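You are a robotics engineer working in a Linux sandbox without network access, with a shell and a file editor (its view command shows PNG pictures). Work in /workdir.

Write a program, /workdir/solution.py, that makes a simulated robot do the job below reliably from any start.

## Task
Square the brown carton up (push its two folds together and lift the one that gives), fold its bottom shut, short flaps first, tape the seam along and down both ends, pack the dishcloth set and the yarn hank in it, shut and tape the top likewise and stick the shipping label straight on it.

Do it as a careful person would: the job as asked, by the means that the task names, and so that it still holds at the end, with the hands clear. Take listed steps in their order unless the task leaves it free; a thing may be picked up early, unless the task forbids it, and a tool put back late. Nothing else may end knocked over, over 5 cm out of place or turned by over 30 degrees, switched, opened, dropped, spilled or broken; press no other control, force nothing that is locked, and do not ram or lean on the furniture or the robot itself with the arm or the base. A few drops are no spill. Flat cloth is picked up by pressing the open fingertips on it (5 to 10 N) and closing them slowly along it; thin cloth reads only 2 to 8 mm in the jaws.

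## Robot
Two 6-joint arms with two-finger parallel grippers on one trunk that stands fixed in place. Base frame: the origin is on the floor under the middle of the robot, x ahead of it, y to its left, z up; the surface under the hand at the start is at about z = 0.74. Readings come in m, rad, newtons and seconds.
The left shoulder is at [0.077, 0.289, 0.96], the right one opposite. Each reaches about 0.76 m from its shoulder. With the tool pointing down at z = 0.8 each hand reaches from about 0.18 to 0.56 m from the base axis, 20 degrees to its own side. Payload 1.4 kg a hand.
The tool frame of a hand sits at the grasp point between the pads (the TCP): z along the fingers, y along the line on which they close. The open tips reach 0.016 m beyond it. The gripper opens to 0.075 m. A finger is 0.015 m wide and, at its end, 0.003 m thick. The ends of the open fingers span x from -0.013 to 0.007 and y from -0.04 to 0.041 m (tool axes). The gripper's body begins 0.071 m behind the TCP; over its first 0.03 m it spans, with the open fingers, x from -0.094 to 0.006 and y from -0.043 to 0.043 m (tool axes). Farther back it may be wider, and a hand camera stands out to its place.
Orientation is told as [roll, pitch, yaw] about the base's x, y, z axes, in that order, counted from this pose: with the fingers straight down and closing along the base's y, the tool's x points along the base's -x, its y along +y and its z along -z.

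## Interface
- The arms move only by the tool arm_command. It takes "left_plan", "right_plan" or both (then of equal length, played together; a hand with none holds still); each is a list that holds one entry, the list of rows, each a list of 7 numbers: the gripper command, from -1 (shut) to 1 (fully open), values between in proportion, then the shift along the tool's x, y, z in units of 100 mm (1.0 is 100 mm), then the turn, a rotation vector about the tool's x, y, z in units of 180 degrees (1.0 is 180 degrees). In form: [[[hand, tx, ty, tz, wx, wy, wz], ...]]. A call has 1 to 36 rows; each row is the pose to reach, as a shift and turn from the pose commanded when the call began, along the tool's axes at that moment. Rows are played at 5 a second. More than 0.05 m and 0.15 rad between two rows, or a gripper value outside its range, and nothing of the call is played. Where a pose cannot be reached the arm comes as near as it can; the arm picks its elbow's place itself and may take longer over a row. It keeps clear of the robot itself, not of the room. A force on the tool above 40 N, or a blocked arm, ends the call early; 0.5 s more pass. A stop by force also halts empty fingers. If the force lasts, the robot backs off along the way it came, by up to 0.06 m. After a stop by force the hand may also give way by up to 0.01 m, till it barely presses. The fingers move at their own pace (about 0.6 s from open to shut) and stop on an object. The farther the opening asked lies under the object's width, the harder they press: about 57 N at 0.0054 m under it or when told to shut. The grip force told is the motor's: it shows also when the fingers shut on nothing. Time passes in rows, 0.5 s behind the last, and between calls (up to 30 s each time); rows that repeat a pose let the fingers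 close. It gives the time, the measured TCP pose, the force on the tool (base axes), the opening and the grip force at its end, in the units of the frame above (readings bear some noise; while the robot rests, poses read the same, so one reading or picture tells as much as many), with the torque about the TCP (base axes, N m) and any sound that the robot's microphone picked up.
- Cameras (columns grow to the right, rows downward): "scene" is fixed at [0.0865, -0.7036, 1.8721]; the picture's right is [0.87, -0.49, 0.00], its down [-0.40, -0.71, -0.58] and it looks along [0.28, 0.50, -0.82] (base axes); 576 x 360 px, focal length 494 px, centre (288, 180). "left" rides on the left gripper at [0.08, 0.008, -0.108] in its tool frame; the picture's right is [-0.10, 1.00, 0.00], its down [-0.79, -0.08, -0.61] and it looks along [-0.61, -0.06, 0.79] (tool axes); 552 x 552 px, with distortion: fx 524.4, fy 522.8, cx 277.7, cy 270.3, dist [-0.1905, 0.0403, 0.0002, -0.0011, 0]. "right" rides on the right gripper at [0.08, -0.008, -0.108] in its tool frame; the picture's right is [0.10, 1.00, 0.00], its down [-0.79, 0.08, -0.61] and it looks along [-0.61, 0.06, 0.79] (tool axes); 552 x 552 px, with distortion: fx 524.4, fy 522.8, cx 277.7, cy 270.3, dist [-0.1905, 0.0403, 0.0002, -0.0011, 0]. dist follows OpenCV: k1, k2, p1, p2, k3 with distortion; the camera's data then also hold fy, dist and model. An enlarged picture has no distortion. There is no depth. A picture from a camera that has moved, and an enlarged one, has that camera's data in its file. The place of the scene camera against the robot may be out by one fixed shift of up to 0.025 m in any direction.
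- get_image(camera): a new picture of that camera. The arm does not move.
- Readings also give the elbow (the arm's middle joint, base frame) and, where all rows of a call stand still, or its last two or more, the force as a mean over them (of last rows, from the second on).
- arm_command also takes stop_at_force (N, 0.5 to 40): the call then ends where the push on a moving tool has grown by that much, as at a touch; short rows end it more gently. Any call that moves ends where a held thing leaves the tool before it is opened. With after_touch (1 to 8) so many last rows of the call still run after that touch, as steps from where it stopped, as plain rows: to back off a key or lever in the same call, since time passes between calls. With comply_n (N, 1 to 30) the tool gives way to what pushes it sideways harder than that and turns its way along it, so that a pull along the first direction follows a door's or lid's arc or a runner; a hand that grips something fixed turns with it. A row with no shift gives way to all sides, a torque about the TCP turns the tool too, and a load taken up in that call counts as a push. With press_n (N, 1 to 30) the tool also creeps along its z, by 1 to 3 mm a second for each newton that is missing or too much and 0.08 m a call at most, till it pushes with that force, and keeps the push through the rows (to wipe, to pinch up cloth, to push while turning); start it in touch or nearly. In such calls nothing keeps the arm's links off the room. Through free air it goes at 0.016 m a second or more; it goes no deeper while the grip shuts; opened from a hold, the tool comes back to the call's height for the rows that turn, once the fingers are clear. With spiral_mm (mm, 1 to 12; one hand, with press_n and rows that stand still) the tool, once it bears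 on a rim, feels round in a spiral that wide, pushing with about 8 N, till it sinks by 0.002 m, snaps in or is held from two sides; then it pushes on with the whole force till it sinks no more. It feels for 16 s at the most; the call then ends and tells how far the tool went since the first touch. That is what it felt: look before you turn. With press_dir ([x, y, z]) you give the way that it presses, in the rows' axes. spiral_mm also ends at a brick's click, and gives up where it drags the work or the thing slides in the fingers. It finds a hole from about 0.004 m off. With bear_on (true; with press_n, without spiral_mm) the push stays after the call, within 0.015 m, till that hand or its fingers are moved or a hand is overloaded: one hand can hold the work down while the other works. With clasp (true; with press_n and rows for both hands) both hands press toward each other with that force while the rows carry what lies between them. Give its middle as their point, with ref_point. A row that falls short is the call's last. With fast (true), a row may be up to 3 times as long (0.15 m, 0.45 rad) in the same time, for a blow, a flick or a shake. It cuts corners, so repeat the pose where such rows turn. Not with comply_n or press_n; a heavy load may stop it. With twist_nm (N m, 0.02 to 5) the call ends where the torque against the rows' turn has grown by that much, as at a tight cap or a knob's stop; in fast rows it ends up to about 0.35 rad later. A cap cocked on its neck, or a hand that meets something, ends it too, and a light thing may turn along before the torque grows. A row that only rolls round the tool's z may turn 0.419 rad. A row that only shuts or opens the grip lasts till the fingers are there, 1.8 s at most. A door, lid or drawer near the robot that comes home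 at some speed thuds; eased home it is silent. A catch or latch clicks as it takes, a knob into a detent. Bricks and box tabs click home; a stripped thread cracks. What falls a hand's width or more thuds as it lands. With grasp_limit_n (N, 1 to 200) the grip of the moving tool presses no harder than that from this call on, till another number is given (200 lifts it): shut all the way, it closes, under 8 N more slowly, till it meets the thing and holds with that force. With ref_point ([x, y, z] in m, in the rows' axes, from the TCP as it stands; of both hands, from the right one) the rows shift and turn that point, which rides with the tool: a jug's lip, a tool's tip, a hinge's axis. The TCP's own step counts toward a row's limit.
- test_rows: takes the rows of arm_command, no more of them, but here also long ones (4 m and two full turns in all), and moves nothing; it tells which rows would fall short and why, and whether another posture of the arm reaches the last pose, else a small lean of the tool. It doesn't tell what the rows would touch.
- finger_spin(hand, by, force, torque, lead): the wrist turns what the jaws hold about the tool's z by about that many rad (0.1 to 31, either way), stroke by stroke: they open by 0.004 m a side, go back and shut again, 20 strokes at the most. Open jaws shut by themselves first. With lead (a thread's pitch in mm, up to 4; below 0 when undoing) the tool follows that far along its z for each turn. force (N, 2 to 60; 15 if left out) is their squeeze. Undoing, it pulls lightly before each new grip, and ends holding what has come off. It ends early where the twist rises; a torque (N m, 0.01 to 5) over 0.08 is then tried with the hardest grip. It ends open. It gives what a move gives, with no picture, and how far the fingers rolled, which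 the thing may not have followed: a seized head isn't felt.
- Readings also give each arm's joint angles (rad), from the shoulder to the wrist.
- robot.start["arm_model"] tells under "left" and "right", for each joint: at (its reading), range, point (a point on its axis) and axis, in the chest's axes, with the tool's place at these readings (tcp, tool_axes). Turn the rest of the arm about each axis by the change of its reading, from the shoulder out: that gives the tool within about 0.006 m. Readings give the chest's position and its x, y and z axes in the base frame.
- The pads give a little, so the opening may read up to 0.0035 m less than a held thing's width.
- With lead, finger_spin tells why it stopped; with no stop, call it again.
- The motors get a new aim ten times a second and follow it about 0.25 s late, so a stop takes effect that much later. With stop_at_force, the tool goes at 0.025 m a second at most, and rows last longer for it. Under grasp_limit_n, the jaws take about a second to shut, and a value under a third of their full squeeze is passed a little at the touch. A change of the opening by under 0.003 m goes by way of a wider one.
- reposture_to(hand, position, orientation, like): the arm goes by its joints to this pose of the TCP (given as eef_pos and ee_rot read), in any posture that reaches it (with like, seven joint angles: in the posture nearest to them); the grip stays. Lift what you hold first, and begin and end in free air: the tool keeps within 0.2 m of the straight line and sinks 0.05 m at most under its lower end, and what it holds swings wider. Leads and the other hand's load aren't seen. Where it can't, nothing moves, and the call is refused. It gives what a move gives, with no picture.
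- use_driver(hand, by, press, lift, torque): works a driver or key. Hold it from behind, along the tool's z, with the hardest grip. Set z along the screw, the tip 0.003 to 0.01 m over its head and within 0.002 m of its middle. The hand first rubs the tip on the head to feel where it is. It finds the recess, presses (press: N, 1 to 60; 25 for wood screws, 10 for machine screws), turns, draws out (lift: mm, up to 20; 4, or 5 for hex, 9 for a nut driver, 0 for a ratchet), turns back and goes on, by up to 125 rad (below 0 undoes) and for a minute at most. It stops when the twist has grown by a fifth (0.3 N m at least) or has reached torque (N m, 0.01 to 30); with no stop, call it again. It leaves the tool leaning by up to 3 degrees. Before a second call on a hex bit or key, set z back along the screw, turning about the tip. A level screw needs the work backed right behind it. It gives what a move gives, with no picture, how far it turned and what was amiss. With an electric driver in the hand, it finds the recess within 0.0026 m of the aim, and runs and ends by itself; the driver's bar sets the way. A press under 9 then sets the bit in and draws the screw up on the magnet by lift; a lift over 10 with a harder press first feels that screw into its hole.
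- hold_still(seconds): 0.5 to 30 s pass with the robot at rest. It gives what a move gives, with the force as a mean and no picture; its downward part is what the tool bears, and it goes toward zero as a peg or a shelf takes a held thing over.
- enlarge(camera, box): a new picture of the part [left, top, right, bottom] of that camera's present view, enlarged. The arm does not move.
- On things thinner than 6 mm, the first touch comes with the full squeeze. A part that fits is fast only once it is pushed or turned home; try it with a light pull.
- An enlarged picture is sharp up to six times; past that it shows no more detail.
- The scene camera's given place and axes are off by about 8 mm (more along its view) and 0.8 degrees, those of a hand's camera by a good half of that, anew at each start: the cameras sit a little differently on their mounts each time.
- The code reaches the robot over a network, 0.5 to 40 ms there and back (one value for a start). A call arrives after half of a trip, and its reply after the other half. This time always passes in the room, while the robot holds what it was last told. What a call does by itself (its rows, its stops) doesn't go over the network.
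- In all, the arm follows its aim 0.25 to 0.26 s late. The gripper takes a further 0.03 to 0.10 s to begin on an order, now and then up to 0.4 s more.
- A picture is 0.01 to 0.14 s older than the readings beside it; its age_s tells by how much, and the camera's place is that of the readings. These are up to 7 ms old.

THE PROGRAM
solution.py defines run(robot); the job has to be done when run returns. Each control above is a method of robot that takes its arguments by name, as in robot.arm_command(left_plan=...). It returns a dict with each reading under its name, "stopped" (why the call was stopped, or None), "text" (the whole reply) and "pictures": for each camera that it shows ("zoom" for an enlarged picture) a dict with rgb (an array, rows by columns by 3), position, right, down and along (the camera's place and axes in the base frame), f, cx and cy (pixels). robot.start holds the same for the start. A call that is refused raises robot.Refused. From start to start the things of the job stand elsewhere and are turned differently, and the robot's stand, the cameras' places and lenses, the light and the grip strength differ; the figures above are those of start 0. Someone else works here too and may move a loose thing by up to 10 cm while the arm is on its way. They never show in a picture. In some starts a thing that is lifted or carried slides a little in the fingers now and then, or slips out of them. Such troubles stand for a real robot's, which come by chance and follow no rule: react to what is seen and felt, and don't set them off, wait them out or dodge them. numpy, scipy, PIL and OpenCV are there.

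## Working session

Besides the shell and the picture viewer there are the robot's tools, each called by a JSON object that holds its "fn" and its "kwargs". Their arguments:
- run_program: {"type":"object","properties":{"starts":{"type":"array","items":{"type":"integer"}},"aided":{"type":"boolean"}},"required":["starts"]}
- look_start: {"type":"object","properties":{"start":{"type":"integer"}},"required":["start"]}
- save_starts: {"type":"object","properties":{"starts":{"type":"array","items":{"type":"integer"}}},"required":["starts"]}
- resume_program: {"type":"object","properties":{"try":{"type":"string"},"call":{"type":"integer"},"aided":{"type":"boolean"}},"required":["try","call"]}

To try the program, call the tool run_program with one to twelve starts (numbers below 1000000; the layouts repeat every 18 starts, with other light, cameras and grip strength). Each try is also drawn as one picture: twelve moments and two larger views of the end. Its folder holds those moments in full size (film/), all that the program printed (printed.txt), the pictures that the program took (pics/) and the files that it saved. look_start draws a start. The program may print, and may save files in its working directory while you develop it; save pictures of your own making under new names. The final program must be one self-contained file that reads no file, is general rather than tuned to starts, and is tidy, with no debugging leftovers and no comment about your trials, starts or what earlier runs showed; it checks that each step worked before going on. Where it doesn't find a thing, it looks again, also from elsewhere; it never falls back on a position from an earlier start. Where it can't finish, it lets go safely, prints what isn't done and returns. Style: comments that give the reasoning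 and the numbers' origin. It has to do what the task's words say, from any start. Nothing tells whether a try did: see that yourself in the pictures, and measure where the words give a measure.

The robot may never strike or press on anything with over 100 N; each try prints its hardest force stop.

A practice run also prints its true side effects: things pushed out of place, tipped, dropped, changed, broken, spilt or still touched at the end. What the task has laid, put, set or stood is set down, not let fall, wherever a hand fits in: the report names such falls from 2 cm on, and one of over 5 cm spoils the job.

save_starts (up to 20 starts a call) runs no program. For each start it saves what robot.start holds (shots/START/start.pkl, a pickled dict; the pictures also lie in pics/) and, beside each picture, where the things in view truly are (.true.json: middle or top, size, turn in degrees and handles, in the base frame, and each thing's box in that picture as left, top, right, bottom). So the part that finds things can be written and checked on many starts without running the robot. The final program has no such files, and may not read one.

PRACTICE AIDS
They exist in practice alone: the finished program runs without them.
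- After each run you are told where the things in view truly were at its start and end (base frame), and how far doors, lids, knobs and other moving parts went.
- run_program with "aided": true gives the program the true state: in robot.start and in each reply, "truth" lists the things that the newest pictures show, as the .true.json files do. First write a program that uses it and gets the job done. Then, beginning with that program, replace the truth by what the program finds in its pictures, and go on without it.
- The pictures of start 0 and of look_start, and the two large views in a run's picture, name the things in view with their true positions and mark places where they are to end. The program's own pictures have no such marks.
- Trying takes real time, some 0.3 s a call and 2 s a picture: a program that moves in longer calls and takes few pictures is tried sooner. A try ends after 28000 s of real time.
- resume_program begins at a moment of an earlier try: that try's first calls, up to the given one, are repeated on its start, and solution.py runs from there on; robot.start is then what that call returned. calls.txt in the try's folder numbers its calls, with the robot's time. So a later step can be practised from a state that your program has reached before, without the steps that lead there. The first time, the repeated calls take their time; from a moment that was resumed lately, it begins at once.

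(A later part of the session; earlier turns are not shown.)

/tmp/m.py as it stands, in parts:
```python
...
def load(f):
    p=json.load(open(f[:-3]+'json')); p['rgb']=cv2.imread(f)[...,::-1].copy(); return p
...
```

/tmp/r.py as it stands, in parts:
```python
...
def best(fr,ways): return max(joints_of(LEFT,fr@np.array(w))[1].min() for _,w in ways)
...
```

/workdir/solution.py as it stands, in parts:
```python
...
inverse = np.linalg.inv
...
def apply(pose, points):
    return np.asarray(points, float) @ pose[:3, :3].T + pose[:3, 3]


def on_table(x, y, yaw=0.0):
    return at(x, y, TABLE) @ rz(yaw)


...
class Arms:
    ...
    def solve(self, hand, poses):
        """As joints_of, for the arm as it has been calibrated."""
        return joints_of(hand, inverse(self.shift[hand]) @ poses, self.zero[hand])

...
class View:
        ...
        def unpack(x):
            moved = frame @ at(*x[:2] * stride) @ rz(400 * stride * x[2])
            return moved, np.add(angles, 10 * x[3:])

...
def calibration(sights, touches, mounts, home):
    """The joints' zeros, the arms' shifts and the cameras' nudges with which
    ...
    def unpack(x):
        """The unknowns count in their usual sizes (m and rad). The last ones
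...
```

{"fn": "resume_program", "kwargs": {"try": "091_start128", "call": 113, "aided": true}}

```text
start 128: the program ran to its end; ended at 674 s after 227 calls; force stops 0; side effects: none; picture: runs/092_start128/film.png
truly, at the start (base frame, m): brown carton middle [0.295, 0.138, 0.742], turned -72.0 degrees; dishcloth set middle [0.302, 0.361, 0.765], turned -144.0 degrees; brown carton inside top [0.253, 0.124, 0.818], turned -72.0 degrees; yarn hank middle [0.493, 0.282, 0.766], turned -100.0 degrees; shipping label middle [0.472, -0.368, 0.815], turned -78.0 degrees; brown carton back bottom flap middle [0.257, -0.032, 0.751], turned to 0.0 degrees (shut 90.0, open 0.0); brown carton back wall middle [0.341, -0.005, 0.751], turned to 178.0 degrees (shut 90.0, open 0.0); brown carton front bottom flap middle [0.211, 0.11, 0.742], turned to 0.0 degrees (shut 90.0, open 0.0); brown carton back top flap middle [0.426, 0.022, 0.751], turned to 0.0 degrees (shut 90.0, open 0.0); brown carton left top flap middle [0.365, 0.197, 0.748], turned to 0.0 degrees (shut 90.0, open 0.0); brown carton left bottom flap middle [0.204, 0.145, 0.748], turned to 0.0 degrees (shut 90.0, open 0.0); brown carton left wall middle [0.284, 0.171, 0.748], turned to 2.0 degrees (shut 90.0, open 0.0); brown carton front top flap middle [0.38, 0.165, 0.742], turned to 0.0 degrees (shut 90.0, open 0.0); pattern card middle [0.688, 0.41, 0.88], turned -90.0 degrees; carton leaflet middle [0.7, -0.049, 0.873], turned -88.0 degrees
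truly, at the end (base frame, m): brown carton middle [0.32, 0.106, 0.866], turned -85.0 degrees; dishcloth set middle [0.302, 0.543, 0.765], turned -151.0 degrees; yarn hank middle [0.518, 0.546, 0.766], turned 121.0 degrees; shipping label middle [0.472, -0.368, 0.815], turned -78.0 degrees; brown carton left bottom flap middle [0.39, 0.185, 0.915], turned to 87.8 degrees (shut 90.0, open 0.0); brown carton front bottom flap middle [0.35, 0.108, 0.941], turned to 51.3 degrees (shut 90.0, open 0.0); brown carton back bottom flap middle [0.445, 0.114, 0.942], turned to 49.2 degrees (shut 90.0, open 0.0); brown carton back wall middle [0.474, 0.117, 0.866], turned to 91.0 degrees (shut 90.0, open 0.0); brown carton front top flap middle [0.322, 0.106, 0.778], turned to 1.9 degrees (shut 90.0, open 0.0); brown carton right bottom flap middle [0.404, 0.038, 0.915], turned to 87.6 degrees (shut 90.0, open 0.0); brown carton right wall middle [0.407, 0.0, 0.866], turned to 89.0 degrees (shut 90.0, open 0.0); brown carton right top flap middle [0.407, 0.0, 0.782], turned to -0.0 degrees (shut 90.0, open 0.0); pattern card middle [0.688, 0.41, 0.88], turned -90.0 degrees; carton leaflet middle [0.7, -0.049, 0.873], turned -88.0 degrees
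truly, parts that move: brown carton back bottom flap turns from 90 (shut) to 0 (open) degrees: 0 at the start, 0 to 86.5 on the way, 49.2 at the end; brown carton back wall turns from 90 (shut) to 0 (open) degrees: 178 at the start, 45 to 178 on the way, 91 at the end; brown carton front bottom flap turns from 90 (shut) to 0 (open) degrees: 0 at the start, -0.2 to 90.1 on the way, 51.3 at the end; brown carton back top flap turns from 90 (shut) to 0 (open) degrees: 0 at the start, 0 to 1.2 on the way, 0.4 at the end; brown carton left top flap turns from 90 (shut) to 0 (open) degrees: 0 at the start, 0 to 0 on the way, 0 at the end; brown carton left bottom flap turns from 90 (shut) to 0 (open) degrees: 0 at the start, 0 to 120.3 on the way, 87.8 at the end; brown carton left wall turns from 90 (shut) to 0 (open) degrees: 2 at the start, 2 to 135 on the way, 89 at the end; brown carton front top flap turns from 90 (shut) to 0 (open) degrees: 0 at the start, 0 to 2.1 on the way, 1.9 at the end
Setback: the robot is in its own way
Setback: the robot is in its own way
Setback: the robot is in its own way
Setback: the robot is in its own way
Setback: the robot is in its own way
Setback: the robot is in its own way
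```

```bash
cd /workdir && grep -A7 "table \[" runs/092_start128/out.txt | cut -c1-150 | head -12; sed -n '/STEP 4/,$p' runs/092_start128/out.txt | cut -c1-260 | head -50; sed -n '/    def carry/,/    def fold_short/p' src/7_carton.py | sed -n 28,70p; python3 - <<'E'
import pickle
L=pickle.load(open('/workdir/runs/092_start128/log.pkl','rb'))
n=0
for l in L:
    t=l[3].get('text','')
    if 'out of reach' in t:
        print(l[0],l[2][-40:],[x for x in t.split('\n') if 'out of reach' in x][0][:260]); n+=1
        if n>8: break
E
```

```text
[164] table [-0.     0.114  0.004] [-0.002 -0.296  0.003]
[166] sq (2, 6) [-0.     0.113  0.003] [-0.001 -0.26   0.005] 5.5 -5.3  2 b
[167] sq (8, 14) [0.    0.113 0.002] [-0.005 -0.261  0.014] 13.3 -12.7  2 b
[168] sq (31, 14) [0.    0.113 0.002] [-0.009 -0.243  0.073] 13.3 -9.3  29 
[169] sq (40, 9) [0.    0.113 0.003] [-0.005 -0.226  0.098] 7.3 -7.6  41 
[170] sq (55, 6) [-0.     0.113  0.003] [-0.004 -0.202  0.12 ] 3.2 -6.7  53 
[171] sq (75, 4) [0.    0.113 0.004] [-0.002 -0.155  0.145] 2.8 -7.7  74 
[172] sq (75, 3) [0.    0.112 0.004] [-0.002 -0.154  0.146] 1.6 -4.2  74 
[267] == STEP 4 folding the bottom's long flaps t 563.5 cpu 37
[268] carton (0.397, 0.118, 5.9) upright [] iou 0.950 0.832 0.805 T fw[.323,.107,.866]-84 t90 wall 89 b[68,61,0,0] t[0,-,0,1]
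[268]  choose easiest:1856 r [45.0] spare 0.05 gap 0.005 carton 0.0s
[268] WARN choose easiest:1856 l [-12.0] spare 0.16 gap 0.000 carton 0.0s
[271] confirm 0.97 seen 0.82
[274] pinch [-0.5, 0.3, 5.1] 0.0027 [-0.04  -0.057 -0.007] T mid(.399,.114,.866,6.9) fw[.323,.105,.866]-84 t90 wall 89 b[108,97,0,5] t[0,0,0,1]
[279] near 13 5 0.055 T mid(.4,.114,.866,6.4) fw[.324,.106,.866]-84 t90 wall 89 b[88,89,9,73] t[0,0,1,1]
[280] near 18 5.0 0.0551 T mid(.401,.114,.866,6.4) fw[.325,.106,.866]-84 t90 wall 89 b[88,89,13,73] t[0,0,1,1]
[281] near 25 7.0 0.0557 T mid(.402,.114,.866,6.2) fw[.325,.106,.866]-84 t90 wall 89 b[88,89,20,73] t[0,0,1,1]
[282] near 31 7.0 0.0564 T mid(.402,.114,.866,6.2) fw[.325,.106,.866]-84 t90 wall 89 b[88,89,26,73] t[0,0,1,1]
[283] near 39 7.0 0.057 T mid(.402,.114,.866,6.1) fw[.325,.106,.866]-85 t90 wall 89 b[88,89,34,73] t[0,0,1,1]
[284] near 50 7.0 0.0567 T mid(.402,.114,.866,6.1) fw[.325,.106,.866]-85 t90 wall 89 b[88,89,46,73] t[0,0,1,1]
[285] near 62 7.0 0.0578 T mid(.402,.114,.866,6.1) fw[.325,.106,.866]-85 t90 wall 89 b[88,89,59,73] t[0,0,1,1]
[286] near 74 7.0 0.0586 T mid(.402,.114,.866,6.1) fw[.325,.106,.866]-85 t90 wall 89 b[89,89,71,73] t[0,0,1,1]
[289] shut [ 0.004 -0.006  0.003] T mid(.402,.114,.866,6.1) fw[.325,.106,.866]-85 t90 wall 89 b[90,90,90,86] t[0,0,1,1]
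[294] carton (0.394, 0.115, 4.2) folded [] iou 0.795 0.893 0.964 T mid(.397,.114,.866,5.6) fw[.32,.107,.866]-85 t90 wall 89 b[88,88,51,49] t[0,0,2,0]
[295] == STEP 5 taping the bottom t 622.8 cpu 40
[296] carton (0.395, 0.116, 4.2) noted [] iou 0.963 T mid(.397,.114,.866,5.6) fw[.32,.107,.866]-85 t90 wall 89 b[88,88,51,49] t[0,0,2,0]
[296]  choose carry:1779 l [25.0, 0.0, -1.0] spare 0.53 gap 0.031 robot 0.5s
[296]  choose carry:1779 r [15.0, 54.0, 1.0] spare 0.07 gap 0.005 leaflet 0.4s
[296] WARN route attempt:2287>tape:2419>bring:2395>carry:1784>travel:573 left carton -0.0007 ends -0.0007 32 1.3239
[298] !! attempt:2287>tape:2419>bring:2395>carry:1784>travel:574>_run:415 right hand out of reac row 32 (row 32: joint 6 at its end (1 is at the shoulder); short by 0.006 m and 0.052 rad)
[299] !! empt:2287>tape:2419>bring:2395>carry:1784>travel:574>_run:426>_run:415 right hand out of reac row 1 (row 1: joint 6 at its end (1 is at the shoulder); short by 0.007 m and 0.07 rad)
[300] !! >tape:2419>bring:2395>carry:1784>travel:574>_run:426>_run:426>_run:415 right hand out of reac row 1 (row 1: joint 6 at its end (1 is at the shoulder); short by 0.005 m and 0.035 rad)
[301] !! 9>bring:2395>carry:1784>travel:574>_run:426>_run:426>_run:426>_run:415 right hand out of reac row 1 (row 1: joint 6 at its end (1 is at the shoulder); short by 0.011 m and 0.105 rad)
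[302] !! 395>carry:1784>travel:574>_run:426>_run:426>_run:426>_run:426>_run:415 right hand out of reac row 1 (row 1: joint 6 at its end (1 is at the shoulder); short by 0.01 m and 0.087 rad)
[303] !! :1784>travel:574>_run:426>_run:426>_run:426>_run:426>_run:426>_run:415 right hand out of reac row 1 (row 1: joint 6 at its end (1 is at the shoulder); short by 0.009 m and 0.087 rad)
[304] !! vel:574>_run:426>_run:426>_run:426>_run:426>_run:426>_run:426>_run:415 right hand out of reac row 1 (row 1: joint 6 at its end (1 is at the shoulder); short by 0.008 m and 0.07 rad)
[304] SETBACK tape:2419>bring:2395>carry:1784>travel:574 the robot is in its own way T mid(.397,.114,.866,5.6) fw[.32,.107,.866]-85 t90 wall 89 b[88,88,51,49] t[0,0,2,0]
[304] WARN reach attempt:2286>let_go:2296>back_off:440 right [ 3.08 -0.45  1.27 -0.61  1.1  -1.09] -0.0718
[305] !! attempt:2286>let_go:2296>back_off:440>_run:415 right hand out of reac row 1 (row 1: joint 6 at its end (1 is at the shoulder); short by 0.002 m and 0.105 rad)
[306] !! attempt:2286>let_go:2296>back_off:440>_run:426>_run:415 right hand out of reac row 1 (row 1: joint 6 at its end (1 is at the shoulder); short by 0.002 m and 0.087 rad)
[307] !! attempt:2286>let_go:2296>back_off:440>_run:426>_run:426>_run:415 right hand out of reac row 1 (row 1: joint 6 at its end (1 is at the shoulder); short by 0.001 m and 0.07 rad)
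[308] !! empt:2286>let_go:2296>back_off:440>_run:426>_run:426>_run:426>_run:415 right hand out of reac row 1 (row 1: joint 6 at its end (1 is at the shoulder); short by 0.001 m and 0.07 rad)
[309] !! >let_go:2296>back_off:440>_run:426>_run:426>_run:426>_run:426>_run:415 right hand out of reac row 2 (row 2: joint 6 at its end (1 is at the shoulder); short by 0.001 m and 0.105 rad)
[310] !! 296>back_off:440>_run:426>_run:426>_run:426>_run:426>_run:426>_run:415 right hand out of reac row 1 (row 1: joint 6 at its end (1 is at the shoulder); short by 0.001 m and 0.087 rad)
[311] !! off:440>_run:426>_run:426>_run:426>_run:426>_run:426>_run:426>_run:415 right hand out of reac row 1 (row 1: joint 6 at its end (1 is at the shoulder); short by 0.001 m and 0.07 rad)
[311] SETBACK let_go:2296>back_off:440 the robot is in its own way T mid(.397,.114,.866,5.6) fw[.32,.107,.866]-85 t90 wall 89 b[88,88,51,49] t[0,0,2,0]
[311] WARN reach attempt:2286>let_go:2296>back_off:440 right [-3.02 -0.44  1.28 -0.64  1.12 -1.1 ] -0.435
[312] !! attempt:2286>let_go:2296>back_off:440>_run:415 right hand out of reac row 1 (row 1: joint 6 at its end (1 is at the shoulder); short by 0.002 m and 0.105 rad)
[313] !! attempt:2286>let_go:2296>back_off:440>_run:426>_run:415 right hand out of reac row 1 (row 1: joint 6 at its end (1 is at the shoulder); short by 0.002 m and 0.087 rad)
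[314] !! attempt:2286>let_go:2296>back_off:440>_run:426>_run:426>_run:415 right hand out of reac row 1 (row 1: joint 6 at its end (1 is at the shoulder); short by 0.001 m and 0.052 rad)
[315] !! empt:2286>let_go:2296>back_off:440>_run:426>_run:426>_run:426>_run:415 right hand out of reac row 2 (row 2: joint 6 at its end (1 is at the shoulder); short by 0.001 m and 0.087 rad)
[316] !! >let_go:2296>back_off:440>_run:426>_run:426>_run:426>_run:426>_run:415 right hand out of reac row 1 (row 1: joint 6 at its end (1 is at the shoulder); short by 0.001 m and 0.07 rad)
[317] !! 296>back_off:440>_run:426>_run:426>_run:426>_run:426>_run:426>_run:415 right hand out of reac row 2 (row 2: joint 6 at its end (1 is at the shoulder); short by 0.001 m and 0.105 rad)
[318] !! off:440>_run:426>_run:426>_run:426>_run:426>_run:426>_run:426>_run:415 right hand out of reac row 1 (row 1: joint 6 at its end (1 is at the shoulder); short by 0.001 m and 0.07 rad)
[318] SETBACK let_go:2296>back_off:440 the robot is in its own way T mid(.397,.114,.866,5.6) fw[.32,.107,.866]-85 t90 wall 89 b[88,88,51,49] t[0,0,2,0]
[319] !! attempt:2286>let_go:2296>back_off:440>_run:415 right hand out of reac row 1 (row 1: joint 6 at its end (1 is at the shoulder); short by 0.001 m and 0.122 rad)
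[320] !! attempt:2286>let_go:2296>back_off:440>_run:426>_run:415 right hand out of reac row 1 (row 1: joint 6 at its end (1 is at the shoulder); short by 0.001 m and 0.122 rad)
[321] !! attempt:2286>let_go:2296>back_off:440>_run:426>_run:426>_run:415 right hand out of reac row 1 (row 1: joint 6 at its end (1 is at the shoulder); short by 0.001 m and 0.105 rad)
                lambda slant, lean, _: abs(slant - 50) / 200 + abs(lean - tumble / 2) / 400))
        arms.room[FLAT] = [block]
        for hand in SIDE:
            arms.travel(hand, hold[hand](0, 0.025, 0.005), 0.06)
        self.bench.confirm_carton()

        def stage(*stage):
            return each(lambda hand: hold[hand](*stage))

        def squeeze(shares):
            return each(lambda hand: [along(blend(start, goal, s), y=-7 * SIDE[hand])
                                      for s in shares])

        arms.move(stage(0, 0.012), speed=0.06)
        arms.move(stage(0), squeeze([0]), speed=0.025, dwell=0.2)
        span = length(arms.tips(LEFT) - arms.tips(RIGHT))
        dbg('clamp', span, arms.tips(LEFT, start), arms.tips(RIGHT, start))  # dev
        if not -0.02 < span - 2 * END < 0.045:  # steep fingers bear with their flanks
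            arms.move(stage(0, 0.035), speed=0.05)
            raise Setback("the hands did not meet the carton's end walls")
        arms.move(each(lambda hand: [hold[hand](s, 0, lift) for s in shares]),
                  squeeze(shares), speed=0.06)
        arms.move(stage(1, 0, -0.003), squeeze([1]), speed=0.025)
        arms.move(each(lambda hand: [hold[hand](1, 0, -0.003), hold[hand](1, 0.025, 0.005)]),
                  speed=0.05)

    # ---- its flaps

    def fold_short_flaps(self, height):
137 e_up:2376>slide:1634>travel:574>_run:415 left hand out of reach, approached as far as the arm can: row 34 (row 34: the arm would meet the robot's body; short by 0.008 m and 0.017 rad)
139 :2287>square_up:2376>slide:1635>_run:415 left hand out of reach, approached as far as the arm can: row 2 (row 2: the arm would meet the robot's body; short by 0.012 m and 0.0 rad)
140 are_up:2376>slide:1635>_run:426>_run:415 left hand out of reach, approached as far as the arm can: row 1 (row 1: the arm would meet the robot's body; short by 0.021 m and 0.0 rad)
141 76>slide:1635>_run:426>_run:426>_run:415 left hand out of reach, approached as far as the arm can: row 1 (row 1: the arm would meet the robot's body; short by 0.031 m and 0.0 rad)
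142 1635>_run:426>_run:426>_run:426>_run:415 left hand out of reach, approached as far as the arm can: row 1 (row 1: the arm would meet the robot's body; short by 0.041 m and 0.0 rad)
143 :2287>square_up:2376>slide:1636>_run:415 left hand out of reach, approached as far as the arm can: row 1 (row 1: the arm would meet the robot's body; short by 0.031 m and 0.035 rad)
144 are_up:2376>slide:1636>_run:426>_run:415 left hand out of reach, approached as far as the arm can: row 1 (row 1: the arm would meet the robot's body; short by 0.013 m and 0.017 rad)
298 ring:2395>carry:1784>travel:574>_run:415 right hand out of reach, approached as far as the arm can: row 32 (row 32: joint 6 at its end (1 is at the shoulder); short by 0.006 m and 0.052 rad)
299 >carry:1784>travel:574>_run:426>_run:415 right hand out of reach, approached as far as the arm can: row 1 (row 1: joint 6 at its end (1 is at the shoulder); short by 0.007 m and 0.07 rad)
```

```bash
cd /workdir && for f in runs/0[78]*/out.txt; do s=${f#*start}; s=${s%/*}; l=$(grep -m1 " spots" $f | cut -d' ' -f2-); [ -n "$l" ] && echo "L$((s%18)) $s $l $(grep ' edge ' $f | tail -1 | cut -d' ' -f2-7)"; done | sort -V | awk '{k=$1 $4 $5; if(k!=p) print; p=k}'; sed -n '/^def links/,/^def torques/p' src/1_geometry.py; grep -n '"leaflet"' -B6 -A6 src/5_bench.py | head -70
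```

```text
L0 36 spots (0.42, -0.02, -1.5) (0.4, 0.05, 3.7) (0.415, 0.055, 0.0) edge 0.27 leaflet (0.747, -0.132, -5.7)
L1 1 spots (0.42, -0.02, -1.5) (0.4, 0.05, 3.7) (0.415, 0.055, 0.0) edge 0.27 leaflet (0.737, -0.126, 5.7)
L2 38 spots (0.42, -0.05, -3.8) (0.4, 0.05, 3.7) (0.385, 0.025, 0.0) edge 0.188 leaflet (0.567, 0.064, 21.8)
L2 56 spots (0.42, -0.02, -1.5) (0.4, 0.05, 3.7) (0.415, 0.055, 0.0) edge 0.17 leaflet (0.6, 0.067, 0.0)
L3 39 spots (0.41, -0.03, -2.3) (0.395, 0.05, 3.7) (0.415, 0.055, 0.0) edge 0.1 leaflet (0.595, -0.088, 5.7)
L3 39 spots (0.42, -0.02, -1.5) (0.4, 0.05, 3.7) (0.415, 0.055, 0.0) edge 0.1 leaflet (0.6, -0.089, 0.0)
L4 40 spots (0.43, 0.01, 0.7) (0.41, 0.05, 3.7) (0.43, 0.16, 0.0) edge 0.28 leaflet (0.77, 0.088, 0.0)
L4 94 spots (0.44, -0.0, -0.0) (0.42, 0.05, 3.7) (0.46, 0.145, 0.0) edge 0.28 leaflet (0.76, 0.085, 0.0)
L5 41 spots (0.42, -0.01, -0.8) (0.4, 0.05, 3.7) (0.415, 0.145, 0.0) edge 0.23 leaflet (0.72, 0.085, 0.0)
L5 59 spots (0.42, -0.02, -1.5) (0.4, 0.05, 3.7) (0.415, 0.145, 0.0) edge 0.23 leaflet (0.714, 0.084, -2.9)
L6 42 spots (0.42, -0.02, -1.5) (0.4, 0.05, 3.7) (0.415, 0.055, 0.0) edge 0.2 leaflet (0.655, -0.058, -5.7)
L7 43 spots (0.42, -0.02, -1.5) (0.4, 0.05, 3.7) (0.445, 0.1, 0.0) edge 0.28 leaflet (0.73, -0.022, 0.0)
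L8 44 spots (0.42, -0.02, -1.5) (0.4, 0.05, 3.7) (0.415, 0.055, 0.0) edge 0.22 leaflet (0.64, -0.057, 0.0)
L9 9 spots (0.42, -0.0, -0.0) (0.4, 0.05, 3.7) (0.46, 0.13, 0.0) edge 0.23 leaflet (0.709, 0.126, 11.3)
L9 45 spots (0.42, -0.01, -0.8) (0.4, 0.05, 3.7) (0.46, 0.13, 0.0) edge 0.23 leaflet (0.71, 0.122, 14.0)
L9 81 spots (0.42, -0.0, -0.0) (0.4, 0.05, 3.7) (0.46, 0.13, 0.0) edge 0.23 leaflet (0.697, 0.124, 11.3)
L10 46 spots (0.42, -0.02, -1.5) (0.4, 0.05, 3.7) (0.415, 0.055, 0.0) edge 0.22 leaflet (0.71, -0.108, 0.0)
L11 11 spots (0.42, -0.01, -0.8) (0.4, 0.05, 3.7) (0.415, 0.115, 0.0) edge 0.22 leaflet (0.68, 0.043, 0.0)
L12 48 spots (0.42, -0.01, -0.8) (0.4, 0.05, 3.7) (0.415, 0.13, 0.0) edge 0.23 leaflet (0.702, 0.018, -5.7)
L13 13 spots (0.44, -0.02, -1.5) (0.42, 0.05, 3.7) (0.445, 0.115, 0.0) edge 0.32 leaflet (0.766, 0.068, 11.3)
L13 85 spots (0.45, -0.02, -1.5) (0.43, 0.05, 3.7) (0.445, 0.115, 0.0) edge 0.33 leaflet (0.769, 0.063, 11.3)
L13 103 spots (0.44, -0.02, -1.5) (0.42, 0.05, 3.7) (0.445, 0.115, 0.0) edge 0.32 leaflet (0.77, 0.063, 11.3)
L14 50 spots (0.41, -0.02, -1.5) (0.395, 0.05, 3.7) (0.4, 0.085, 0.0) edge 0.14 leaflet (0.593, -0.025, 5.7)
L14 68 spots (0.42, -0.02, -1.5) (0.4, 0.05, 3.7) (0.415, 0.085, 0.0) edge 0.16 leaflet (0.595, -0.027, 5.7)
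L14 86 spots (0.41, -0.02, -1.5) (0.395, 0.05, 3.7) (0.4, 0.085, 0.0) edge 0.17 leaflet (0.593, -0.027, 5.7)
L15 15 spots (0.42, -0.02, -1.5) (0.4, 0.05, 3.7) (0.445, 0.085, 0.0) edge 0.28 leaflet (0.78, 0.052, 0.0)
L16 52 spots (0.42, -0.02, -1.5) (0.4, 0.05, 3.7) (0.415, 0.07, 0.0) edge 0.18 leaflet (0.664, -0.002, -5.7)
L16 70 spots (0.36, -0.02, -1.5) (0.395, 0.05, 3.7) (0.34, 0.055, 0.0) edge 0.2 leaflet (0.49, 0.003, 0.0)
L16 70 spots (0.42, -0.02, -1.5) (0.4, 0.05, 3.7) (0.4, 0.07, 0.0) edge 0.2 leaflet (0.635, -0.001, -21.8)
L17 53 spots (0.42, 0.04, 3.0) (0.4, 0.05, 3.7) (0.4, 0.16, 0.0) edge 0.22 leaflet (0.72, 0.044, 0.0)
def links(hand, joints):
    """The poses of upper arm, forearm, wrist and tool."""
    side, q = SIDE[hand], np.degrees(np.moveaxis(joints, -1, 0))
    upper = at(*mount(hand)) @ rz(-side * q[0]) @ at(SHOULDER_OUT) @ ry(q[1])
    fore = upper @ at(z=UPPER_ARM) @ ry(q[2] - 90)
    wrist = fore @ at(FOREARM, 0, FOREARM_RISE) @ ry(q[3])
    tool = (wrist @ at(WRIST) @ rz(side * (q[4] - 90)) @ rx(-side * q[5])
            @ ry(90) @ at(*WRIST_TO_TCP))
    return upper, fore, wrist, tool


def tool_of(hand, joints):
    return links(hand, joints)[3]


def joints_of(hand, poses, zero=0.0):
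    """The joint angles for poses, and how far (rad) they stay from the limits
    of range and reach; that is negative for a pose out of reach. The limits
    hold both for the joints and for their readings, which are `zero` less."""
    side, poses = SIDE[hand], np.asarray(poses)
    centre = poses[..., :3, 3] - poses[..., :3, :3] @ WRIST_TO_TCP
    x, y, z = np.moveaxis(centre - mount(hand), -1, 0)
    swing = np.arctan2(y, x)
    rest = rz(-np.degrees(swing)) @ poses @ ry(-90)
    pitch = np.arctan2(-rest[..., 2, 0], rest[..., 0, 0])
    yaw = np.arcsin(np.clip(rest[..., 1, 0], -1, 1))
    roll = np.arctan2(-rest[..., 1, 2], rest[..., 1, 1])
    out = np.hypot(x, y) - SHOULDER_OUT - WRIST * np.cos(pitch)
    up = z + WRIST * np.sin(pitch)
    a, b, span = UPPER_ARM, np.hypot(FOREARM, FOREARM_RISE), np.hypot(out, up)
    bend = np.arccos(np.clip((span**2 - a**2 - b**2) / (2 * a * b), -1, 1))
    shoulder = (np.arctan2(out, up)
                - np.arctan2(b * np.sin(bend), a + b * np.cos(bend)))
    elbow = bend + np.arctan2(FOREARM_RISE, FOREARM)
    joints = np.stack([-side * swing, shoulder, elbow,
                       pitch - shoulder - elbow + np.pi / 2,
                       np.pi / 2 + side * yaw, -side * roll], -1)
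    spare = np.minimum(joints - LOWEST - np.maximum(zero, 0),
                       HIGHEST + np.minimum(zero, 0) - joints).min(-1)
    return joints, np.minimum(spare, 10 * (a + b - span))


def torques(hand, joints, point, force):
304-
305-    def _calibrate(self):
306-        """Each joint reads up to 4 degrees wrong and each camera sits askew,
307-        which adds up to 0.03 m at the fingers. So all cameras look at the
308-        leaflet's print, and those errors are chosen so that the rays toward
309-        each printed mark meet."""
310:        arms, sheet = self.arms, self.arms.room["leaflet"][0].frame
311-        middle = apply(sheet, (0, 0, 0.14))
312-        self.stand_back(apply(sheet, corners((0,), np.r_[-0.2:0.2:5j], np.r_[0:0.3:4j])))
313-        quarters = apply(sheet, corners((0,), (-0.1, 0.1), (0.07, 0.21)))
314-        places, looks = map(np.vstack, zip(*[self.zoom(quarter, 0.22).marks(sheet)
315-                                             for quarter in quarters]))
316-        sights = [("scene", self.scene.pose, np.arange(len(places)), places)]
--
369-        self._wall_in(ys[depth > 0.08].min(initial=-0.72), ys[depth > 0.15].max(initial=0.55))
370-        behind = abs(ys - y) < 0.13
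371-        foot = xs[((bare == 0) & (xs > x)[:, None]).argmax(0)][behind]
372-        slope = np.clip(np.median(foot[10:] - foot[:-10]) / 0.1, -0.4, 0.4)
373-        x = np.median(foot - slope * (ys[behind] - y))
374-        leaflet = on_table(x, y, -np.degrees(np.arctan(slope))) @ ry(29)
375:        self.arms.room["leaflet"] = [
376-            Block(leaflet, (0, -0.26, 0), (0.2, 0.26, 0.31)),
377-            Block(on_table(x + 0.02, y) @ ry(15), (0, 0.26, 0), (0.2, 0.62, 0.3))]
378-        dbg('edge', self.near_edge, 'leaflet', xy(leaflet), 'walls', ys[depth > 0.08].min(), ys[depth > 0.15].max())  # dev
379-
380-
```

```bash
cd /workdir && sed -n '/def survey/,$p' src/5_bench.py; sed -n '1,/^class Bench/p' src/5_bench.py; grep -n "def marks" -A32 src/4_sight.py
```

```text
    def survey(self):
        """Find everything roughly, calibrate, and find everything exactly."""
        self.arms.room["not yet seen"] = [Block(at(), (-1, -2, 0), (2, 2, TABLE + LABEL_HIGH))]
        self.locate(FLAT)
        self._map_table()
        self._calibrate()
        for name in THINGS:
            self.locate(name)
        # The scene camera may not see the left end, where the items are set aside.
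        self._map_table(self.peer(LEFT, np.array([0.42, 0.45, TABLE])))
        del self.arms.room["not yet seen"]

    # ---- calibration

    def _viewpoints(self, hand, point, count=10):
        """Postures, as unlike as can be, in which a hand's camera faces a point."""
        arms = self.arms
        joints = arms.chance.uniform(ROAM_LOW, ROAM_HIGH, (300000, 6))
        cameras = tool_of(hand, joints) @ self.mounts[hand]
        rays = point - cameras[:, :3, 3]
        far = length(rays)
        good = (((rays * cameras[:, :3, 2]).sum(1) > 0.96 * far) & (rays[:, 0] > 0.7 * far)
                & (cameras[:, 2, 3] < TABLE + 0.35))
        good[good] = arms.gaps(hand, joints[good], WIDE).min(1) > 0.045
        if good.sum() < count:
            raise Setback("the hands find no room to face the leaflet")
        # The print shows well within 0.55 m; a far leaflet needs a wider choice.
        joints = joints[good & (far <= np.sort(far[good])[:120].max(initial=0.55))]
        chosen = [arms.joints(hand)]
        for _ in range(count):
            unlike = length((joints[:, None] - chosen) / joints.std(0)).min(1)
            chosen.append(joints[unlike.argmax()])
        return tool_of(hand, np.array(sorted(chosen[1:], key=lambda q: q[5])))

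    def _touch(self, hand):
        """A hand's pose with its fingertips on the flat carton's upper wall."""
        def poses(y, lean):
            point = apply(self.carton, (0, y, FLAT_HIGH))
            pose = tips_at(*point, heading=bearing(hand, point), lean=lean)
            return [pose, at(z=0.1) @ pose, at(z=-0.04) @ pose]

        arms, options = self.arms, product((-0.08, -0.14, -0.2), range(5, 50, 5))
        pose = poses(*max(options, key=lambda option: min(
            arms.solve(hand, poses(*option))[1].min(), 0.3) - option[1] / 300))[0]
        arms.travel(hand, at(z=0.1) @ pose, 0)
        arms.move({hand: at(z=0.025) @ pose})
        if not arms.lower(hand, 0.07):
            raise Setback("the fingers did not meet the flat carton")
        touch = arms.pose(hand)
        arms.move({hand: at(z=0.1) @ pose})
        return touch

    def _calibrate(self):
        """Each joint reads up to 4 degrees wrong and each camera sits askew,
        which adds up to 0.03 m at the fingers. So all cameras look at the
        leaflet's print, and those errors are chosen so that the rays toward
        each printed mark meet."""
        arms, sheet = self.arms, self.arms.room["leaflet"][0].frame
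        middle = apply(sheet, (0, 0, 0.14))
        self.stand_back(apply(sheet, corners((0,), np.r_[-0.2:0.2:5j], np.r_[0:0.3:4j])))
        quarters = apply(sheet, corners((0,), (-0.1, 0.1), (0.07, 0.21)))
        places, looks = map(np.vstack, zip(*[self.zoom(quarter, 0.22).marks(sheet)
                                             for quarter in quarters]))
        sights = [("scene", self.scene.pose, np.arange(len(places)), places)]
        touches = {}
        for hand in SIDE:
            parked = arms.aim[hand]
            for pose in self._viewpoints(hand, middle):
                arms.travel(hand, pose, WIDE)
                arms.move({hand: pose})  # lets the arm come to rest
                view = self.look(hand)
                sights.append((hand, view.pose, *same_marks(places, looks, *view.marks(sheet))))
            touches[hand] = self._touch(hand)
            arms.travel(hand, parked, WIDE)
        pickle.dump((sights, sheet, self.mounts, touches, arms.home), open('cal.pkl', 'wb')); dbg('marks', [len(s[2]) for s in sights])  # dev
        sights = [(camera, pose, marks, apply(inverse(pose) @ sheet, places))
                  for camera, pose, marks, places in sights if len(marks)]
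        if any(sum(sight[0] == hand for sight in sights) < 6 for hand in SIDE):
            raise Setback("the hands' cameras did not see the leaflet")
        zero, shift, askew = calibration(
            sights, touches, {hand: self.mounts[hand] @ self.askew[hand] for hand in SIDE},
            arms.home)
        for hand in SIDE:
            arms.adjust(hand, zero[hand], shift[hand])
        self.askew = {camera: self.askew[camera] @ askew[camera] for camera in askew}
        dbg('cal', *[(1000 * z).round() for z in zero.values()], *[(1000 * a[:3, 3]).round() for a in (*shift.values(), *askew.values())])  # dev

    # ---- the table

    def _map_table(self, *views):
        """Find the bare table, its edges, and the leaflet that leans back
        from behind the carton, with a pattern card to its left."""
        x, y, _ = apply(self.carton, (0, -BROAD / 2, 0))
        # The arms always hide some of it, so the leaflet's foot gets its own look.
        for part in ((np.r_[0.15:0.75:7j], np.r_[-0.5:0.6:12j]),
                     (np.r_[x + TUBE:0.85:8j], y + np.r_[-0.15:0.15:6j])):
            self.stand_back(corners(*part, (TABLE,)))
            self.scene = self.look("scene")
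            views += (self.scene,)
        xs, ys = np.arange(0.1, 1.0, 0.01), np.arange(-0.9, 0.9, 0.01)
        grid = corners(xs, ys, (TABLE,)).reshape(len(xs), len(ys), 3)
        bare = np.zeros(grid.shape[:2], np.uint8)
        for view in views:
            table = view.colour("table") + view.colour("purple")  # the yarn may hide its foot
            for name, frame in self.place.items():
                boxes = [corners(*zip(np.subtract(low, 0.012), np.add(high, 0.012)))
                         for low, high in THINGS[name].blocks]
                table = np.maximum(table, view.outline(frame, boxes))
            bare |= view.sample(table, grid) > 0.5
            snap('table', view)  # dev
        for way in (cv2.MORPH_CLOSE, cv2.MORPH_OPEN):
            bare = cv2.morphologyEx(bare, way, disc(2))
        self.bare = grid[bare > 0]
        self.near_edge = np.percentile(xs[bare.argmax(0)][bare.any(0)], 30)
        # To the right the picture may end in a wedge of the table.
        depth = bare.sum(0) * 0.01
        self._wall_in(ys[depth > 0.08].min(initial=-0.72), ys[depth > 0.15].max(initial=0.55))
        behind = abs(ys - y) < 0.13
        foot = xs[((bare == 0) & (xs > x)[:, None]).argmax(0)][behind]
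        slope = np.clip(np.median(foot[10:] - foot[:-10]) / 0.1, -0.4, 0.4)
        x = np.median(foot - slope * (ys[behind] - y))
        leaflet = on_table(x, y, -np.degrees(np.arctan(slope))) @ ry(29)
        self.arms.room["leaflet"] = [
            Block(leaflet, (0, -0.26, 0), (0.2, 0.26, 0.31)),
            Block(on_table(x + 0.02, y) @ ry(15), (0, 0.26, 0), (0.2, 0.62, 0.3))]
        dbg('edge', self.near_edge, 'leaflet', xy(leaflet), 'walls', ys[depth > 0.08].min(), ys[depth > 0.15].max())  # dev


# ------------------------------------------------------ what is on the table

def same_marks(places, looks, other_places, other_looks):
    """Which marks of one picture show in another, and their places there."""
    if min(len(places), len(other_places)) > 20:
        pairs = np.array([(best.queryIdx, best.trainIdx) for best, second
                          in cv2.BFMatcher().knnMatch(looks, other_looks, 2)
                          if best.distance < 0.75 * second.distance])
        if len(pairs) > 20:
            pairs = pairs[np.unique(pairs[:, 1], return_index=True)[1]]  # one to one
        if len(pairs) > 20:
            marks, found = pairs[:, 0], other_places[pairs[:, 1]]
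            agree = cv2.findHomography(places[marks, 1:], found[:, 1:], cv2.RANSAC,
                                       0.0015)[1].ravel() > 0
            if agree.sum() > 20 and found[agree, 1:].std(0).min() > 0.015:
                return marks[agree], found[agree]
    return (), ()


def calibration(sights, touches, mounts, home):
    """The joints' zeros, the arms' shifts and the cameras' nudges with which
    the rays meet best and the fingertips touch the flat carton at its height.
    A sight is a camera, its pose as believed, the numbers of the marks seen,
    and the rays toward them in its axes; the first is the scene camera's.
    In their posture at the start (home), the hands are within 5 mm or so."""
    cameras, poses, marks, rays = zip(*sights)
    shot = np.repeat(np.arange(len(sights)), list(map(len, marks)))
    cameras, poses = np.array(cameras), np.array(poses)
    marks, rays = np.concatenate(marks), np.vstack(rays)
    shared = np.bincount(marks)[marks] > 3
    shot, rays = shot[shared], (rays / length(rays)[:, None])[shared, :, None]
    marks = np.unique(marks[shared], return_inverse=True)[1]
    by_mark = np.eye(marks.max() + 1)[marks].T
    joints = {hand: joints_of(hand, poses[cameras == hand] @ inverse(mounts[hand]))[0]
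              for hand in SIDE}

    touches = {hand: joints_of(hand, touches[hand])[0] for hand in SIDE}

    def unpack(x):
        """The unknowns count in their usual sizes (m and rad). The last ones
        are what is left unexplained in the joints at each picture."""
        x = x.reshape(-1, 6)
        zero = x[:2] * (0.015, 0.015, 0.015, 0.04, 0.04, 0.02)
        shift = [at(*0.02 * three) for three in x[2].reshape(2, 3)]
        askew = [nudged(*six.reshape(2, 3) * [[size], [0.012]])
                 for six, size in zip(x[3:6], (0.004, 0.004, 0.02))]
        return [dict(zip((*SIDE, "scene"), part)) for part in (zero, shift, askew)], 0.0015 * x[5:]

    def misses(x):
        (zero, shift, askew), jitter = unpack(x)
        true, gaps = poses @ askew["scene"], []
        for hand in SIDE:
            tools = tool_of(hand, joints[hand] + zero[hand] + jitter[cameras == hand])
            true[cameras == hand] = shift[hand] @ tools @ mounts[hand] @ askew[hand]
            touch, start = shift[hand] @ tool_of(hand, [touches[hand], home[hand]] + zero[hand])
            gaps += [apply(touch, TIP)[2] - TABLE - FLAT_HIGH,
                     *(start - tool_of(hand, home[hand]))[:3, 3] / 5]
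        ways, origins = true[shot, :3, :3] @ rays, true[shot, :3, 3:]
        across = np.eye(3) - ways * ways.transpose(0, 2, 1)
        meetings = np.linalg.solve(np.tensordot(by_mark, across, 1),
                                   np.tensordot(by_mark, across @ origins, 1))
        toward = meetings[marks] - origins
        angles = across @ toward / (ways * toward).sum(1, keepdims=True)
        return np.r_[1000 * angles.ravel(), 1000 * np.array(gaps), x]  # mrad and mm

    start = np.zeros(6 * (5 + len(sights)))
    best = least_squares(misses, start, max_nfev=5, x_scale=20)
    dbg('calcost', best.cost, abs(best.fun).max(), best.fun[-len(start) - 8:-len(start)])  # dev
    of_rays, of_rest = np.split(abs(best.fun), [rays.size])
    if max(np.percentile(of_rays, 99.5), of_rest.max()) > 8:  # a stray mark does no harm
        raise Setback("the calibration did not add up")
    return unpack(best.x)[0]


class Bench:
113:    def marks(self, sheet):
114-        """The printed marks on a sheet (a frame's y-z plane): where their rays
115-        meet it, and what they look like. The sheet is first mapped flat at
116-        1 mm a pixel, so that they look alike from everywhere."""
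117-        ys, zs = np.arange(-0.28, 0.28, 0.001), np.arange(-0.03, 0.35, 0.001)
118-        grid = apply(sheet, corners((0,), ys, zs)).reshape(len(ys), len(zs), 3)
119-        flat = np.uint8(np.clip(160 + 110 * self.sample(self.light, grid), 0, 255))
120-        # Faint marks count too: the scene camera may show none of the bold print.
121-        found, looks = cv2.SIFT_create(1500, contrastThreshold=0.01).detectAndCompute(flat, None)
122-        places = [(0, ys[0] + mark.pt[1] / 1000, zs[0] + mark.pt[0] / 1000)
123-                  for mark in found]
124-        return np.reshape(places, (-1, 3)), looks if found else np.zeros((0, 128), np.float32)
125-
126-    def outline(self, frame, shape):
127-        return paint(self.size, [self.pixels(apply(frame, p)) for p in shape])
128-
129-    def judge(self, frame, shape, image):
130-        """The share of a shape that can be seen, and the share of that which
131-        has the colour."""
132-        points = np.vstack([(2 * a + b) / 3 for part in shape for a in part for b in part])
133-        seen = self.outline(frame, shape) * self.open
134-        return (self.sample(self.open, apply(frame, [points])).mean(),
135-                (seen * image).sum() / max(seen.sum(), 1))
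136-
137-    def overlap(self, frame, shape, image):
138-        """Intersection over union of a shape and the patches of a colour that
139-        it touches, as far as 0.03 m round it."""
140-        inside = self.outline(frame, shape) > 0
141-        _, labels = cv2.connectedComponents(np.uint8(image > 0.5))
142-        patches = np.isin(labels, labels[inside]) & (labels > 0)
143-        outside = cv2.distanceTransform(np.uint8(~inside), cv2.DIST_L2, 3)
144-        near = outside < 0.03 * self.scale(frame[:3, 3])
145-        counted = near & (self.open > 0) & (patches | (self.light > -0.9))
```

```bash
cd /workdir && cat > /tmp/e.py <<'E'
import sys; sys.path.insert(0,'/workdir'); from ed import *
sub(5,'''    the rays meet best and the fingertips touch the flat carton at its height.
''','''    the rays meet best and the fingertips touch the flat carton at its height,
    and the points where the rays then meet.
''')
sub(5,'''    def misses(x):
        (zero, shift, askew), jitter = unpack(x)
''','''    meetings = np.zeros((len(by_mark), 3, 1))

    def misses(x):
        (zero, shift, askew), jitter = unpack(x)
''')
sub(5,'''        meetings = np.linalg.solve(np.tensordot(by_mark, across, 1),
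                                   np.tensordot(by_mark, across @ origins, 1))
''','''        meetings[:] = np.linalg.solve(np.tensordot(by_mark, across, 1),
                                      np.tensordot(by_mark, across @ origins, 1))
''')
sub(5,"    return unpack(best.x)[0]\n","    return *unpack(best.x)[0], meetings[..., 0]\n")
sub(5,"        zero, shift, askew = calibration(","        zero, shift, askew, printed = calibration(")
E
python3 /tmp/e.py; python3 build.py final; cat > /tmp/c.py <<'E'
import pickle,glob,sys,numpy as np,os
sys.path.insert(0,'/workdir')
import solution as S
from multiprocessing import Pool
def f(p):
    try:
        sights,sheet,mounts,touches,home=pickle.load(open(p,'rb'))
        sights=[(c,pose,m,S.apply(S.inverse(pose)@sheet,pl)) for c,pose,m,pl in sights if len(m)]
        P=S.calibration(sights,touches,mounts,home)[3]
        L=pickle.load(open(p.replace('cal.pkl','log.pkl'),'rb'))
        T={t['name']:t for l in L[:100] for t in l[3].get('truth') or []}
        return p,P,sheet,T.get('carton leaflet'),T.get('pattern card')
    except Exception as e: return None
R=[r for r in Pool(4).map(f,sorted(glob.glob('/workdir/runs/0[789]*/cal.pkl'))) if r]
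pickle.dump(R,open('/tmp/meet.pkl','wb')); print(len(R)); print([r[3] for r in R if r[3]][0])
E
nproc; OMP_NUM_THREADS=1 OPENBLAS_NUM_THREADS=1 timeout 550 python3 /tmp/c.py
```

```text
UNKNOWN start __init__ 304
UNKNOWN lastindex _play 491
UNKNOWN start __init__ 1064
UNKNOWN start __init__ 1068
2
82
{'name': 'carton leaflet', 'centre': [0.833, -0.108, 0.873], 'size': [0.42, 0.193, 0.265], 'yaw': -83.0, 'tilt': 0, 'foot_top_z': [0.74, 1.005]}
```

```bash
cd /workdir && diff -r src /tmp/src_090 | grep -c '^[<>]'; cat > /tmp/c2.py <<'E'
import pickle,sys,numpy as np
sys.path.insert(0,'/workdir')
import solution as S
R=pickle.load(open('/tmp/meet.pkl','rb'))
for p,P,sheet,t,pc in R:
    if not t: continue
    F=S.on_table(*t['centre'][:2],t['yaw']+90)
    Q=S.apply(S.inverse(F),P)
    on=abs(Q[:,1])<0.21
    A=np.c_[np.ones(on.sum()),Q[on,1:]]
    c=np.linalg.lstsq(A,Q[on,0],rcond=None)[0]
    print(p.split('/')[-2],len(P),'off',(~on).sum(),'foot %.3f yaw %.1f lean %.1f'%(c[0],np.degrees(c[1]),np.degrees(np.arctan(c[2]))),'res %.4f'%abs(A@c-Q[on,0]).max(),'y %.2f %.2f z %.2f %.2f'%(Q[:,1].min(),Q[:,1].max(),Q[:,2].min(),Q[:,2].max()),'sheet y %.2f'%S.apply(S.inverse(F),sheet[:3,3])[1],'tyaw',t['yaw'],pc and np.round(S.apply(S.inverse(F),pc['centre'])[:2],2))
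E
python3 /tmp/c2.py | awk 'NR%2==0 || $4>0' | cut -c1-170
```

```text
42
085_start13 185 off 0 foot -0.102 yaw 0.6 lean 30.8 res 0.0019 y -0.15 0.21 z 0.01 0.26 sheet y 0.04 tyaw -78.0 [0.1  0.42]
086_start1 203 off 0 foot -0.105 yaw -0.1 lean 31.1 res 0.0015 y -0.17 0.20 z 0.01 0.25 sheet y -0.02 tyaw -83.0 [0.06 0.41]
086_start13 177 off 0 foot -0.102 yaw 0.5 lean 30.8 res 0.0016 y -0.15 0.21 z 0.01 0.26 sheet y 0.04 tyaw -78.0 [0.1  0.42]
086_start9 136 off 0 foot -0.100 yaw -0.4 lean 30.8 res 0.0029 y -0.14 0.21 z 0.01 0.26 sheet y 0.07 tyaw -87.0 [0.03 0.44]
091_start128 244 off 2 foot -0.101 yaw -0.6 lean 30.7 res 0.0012 y -0.16 0.21 z 0.01 0.26 sheet y 0.09 tyaw -88.0 [0.   0.46]
```

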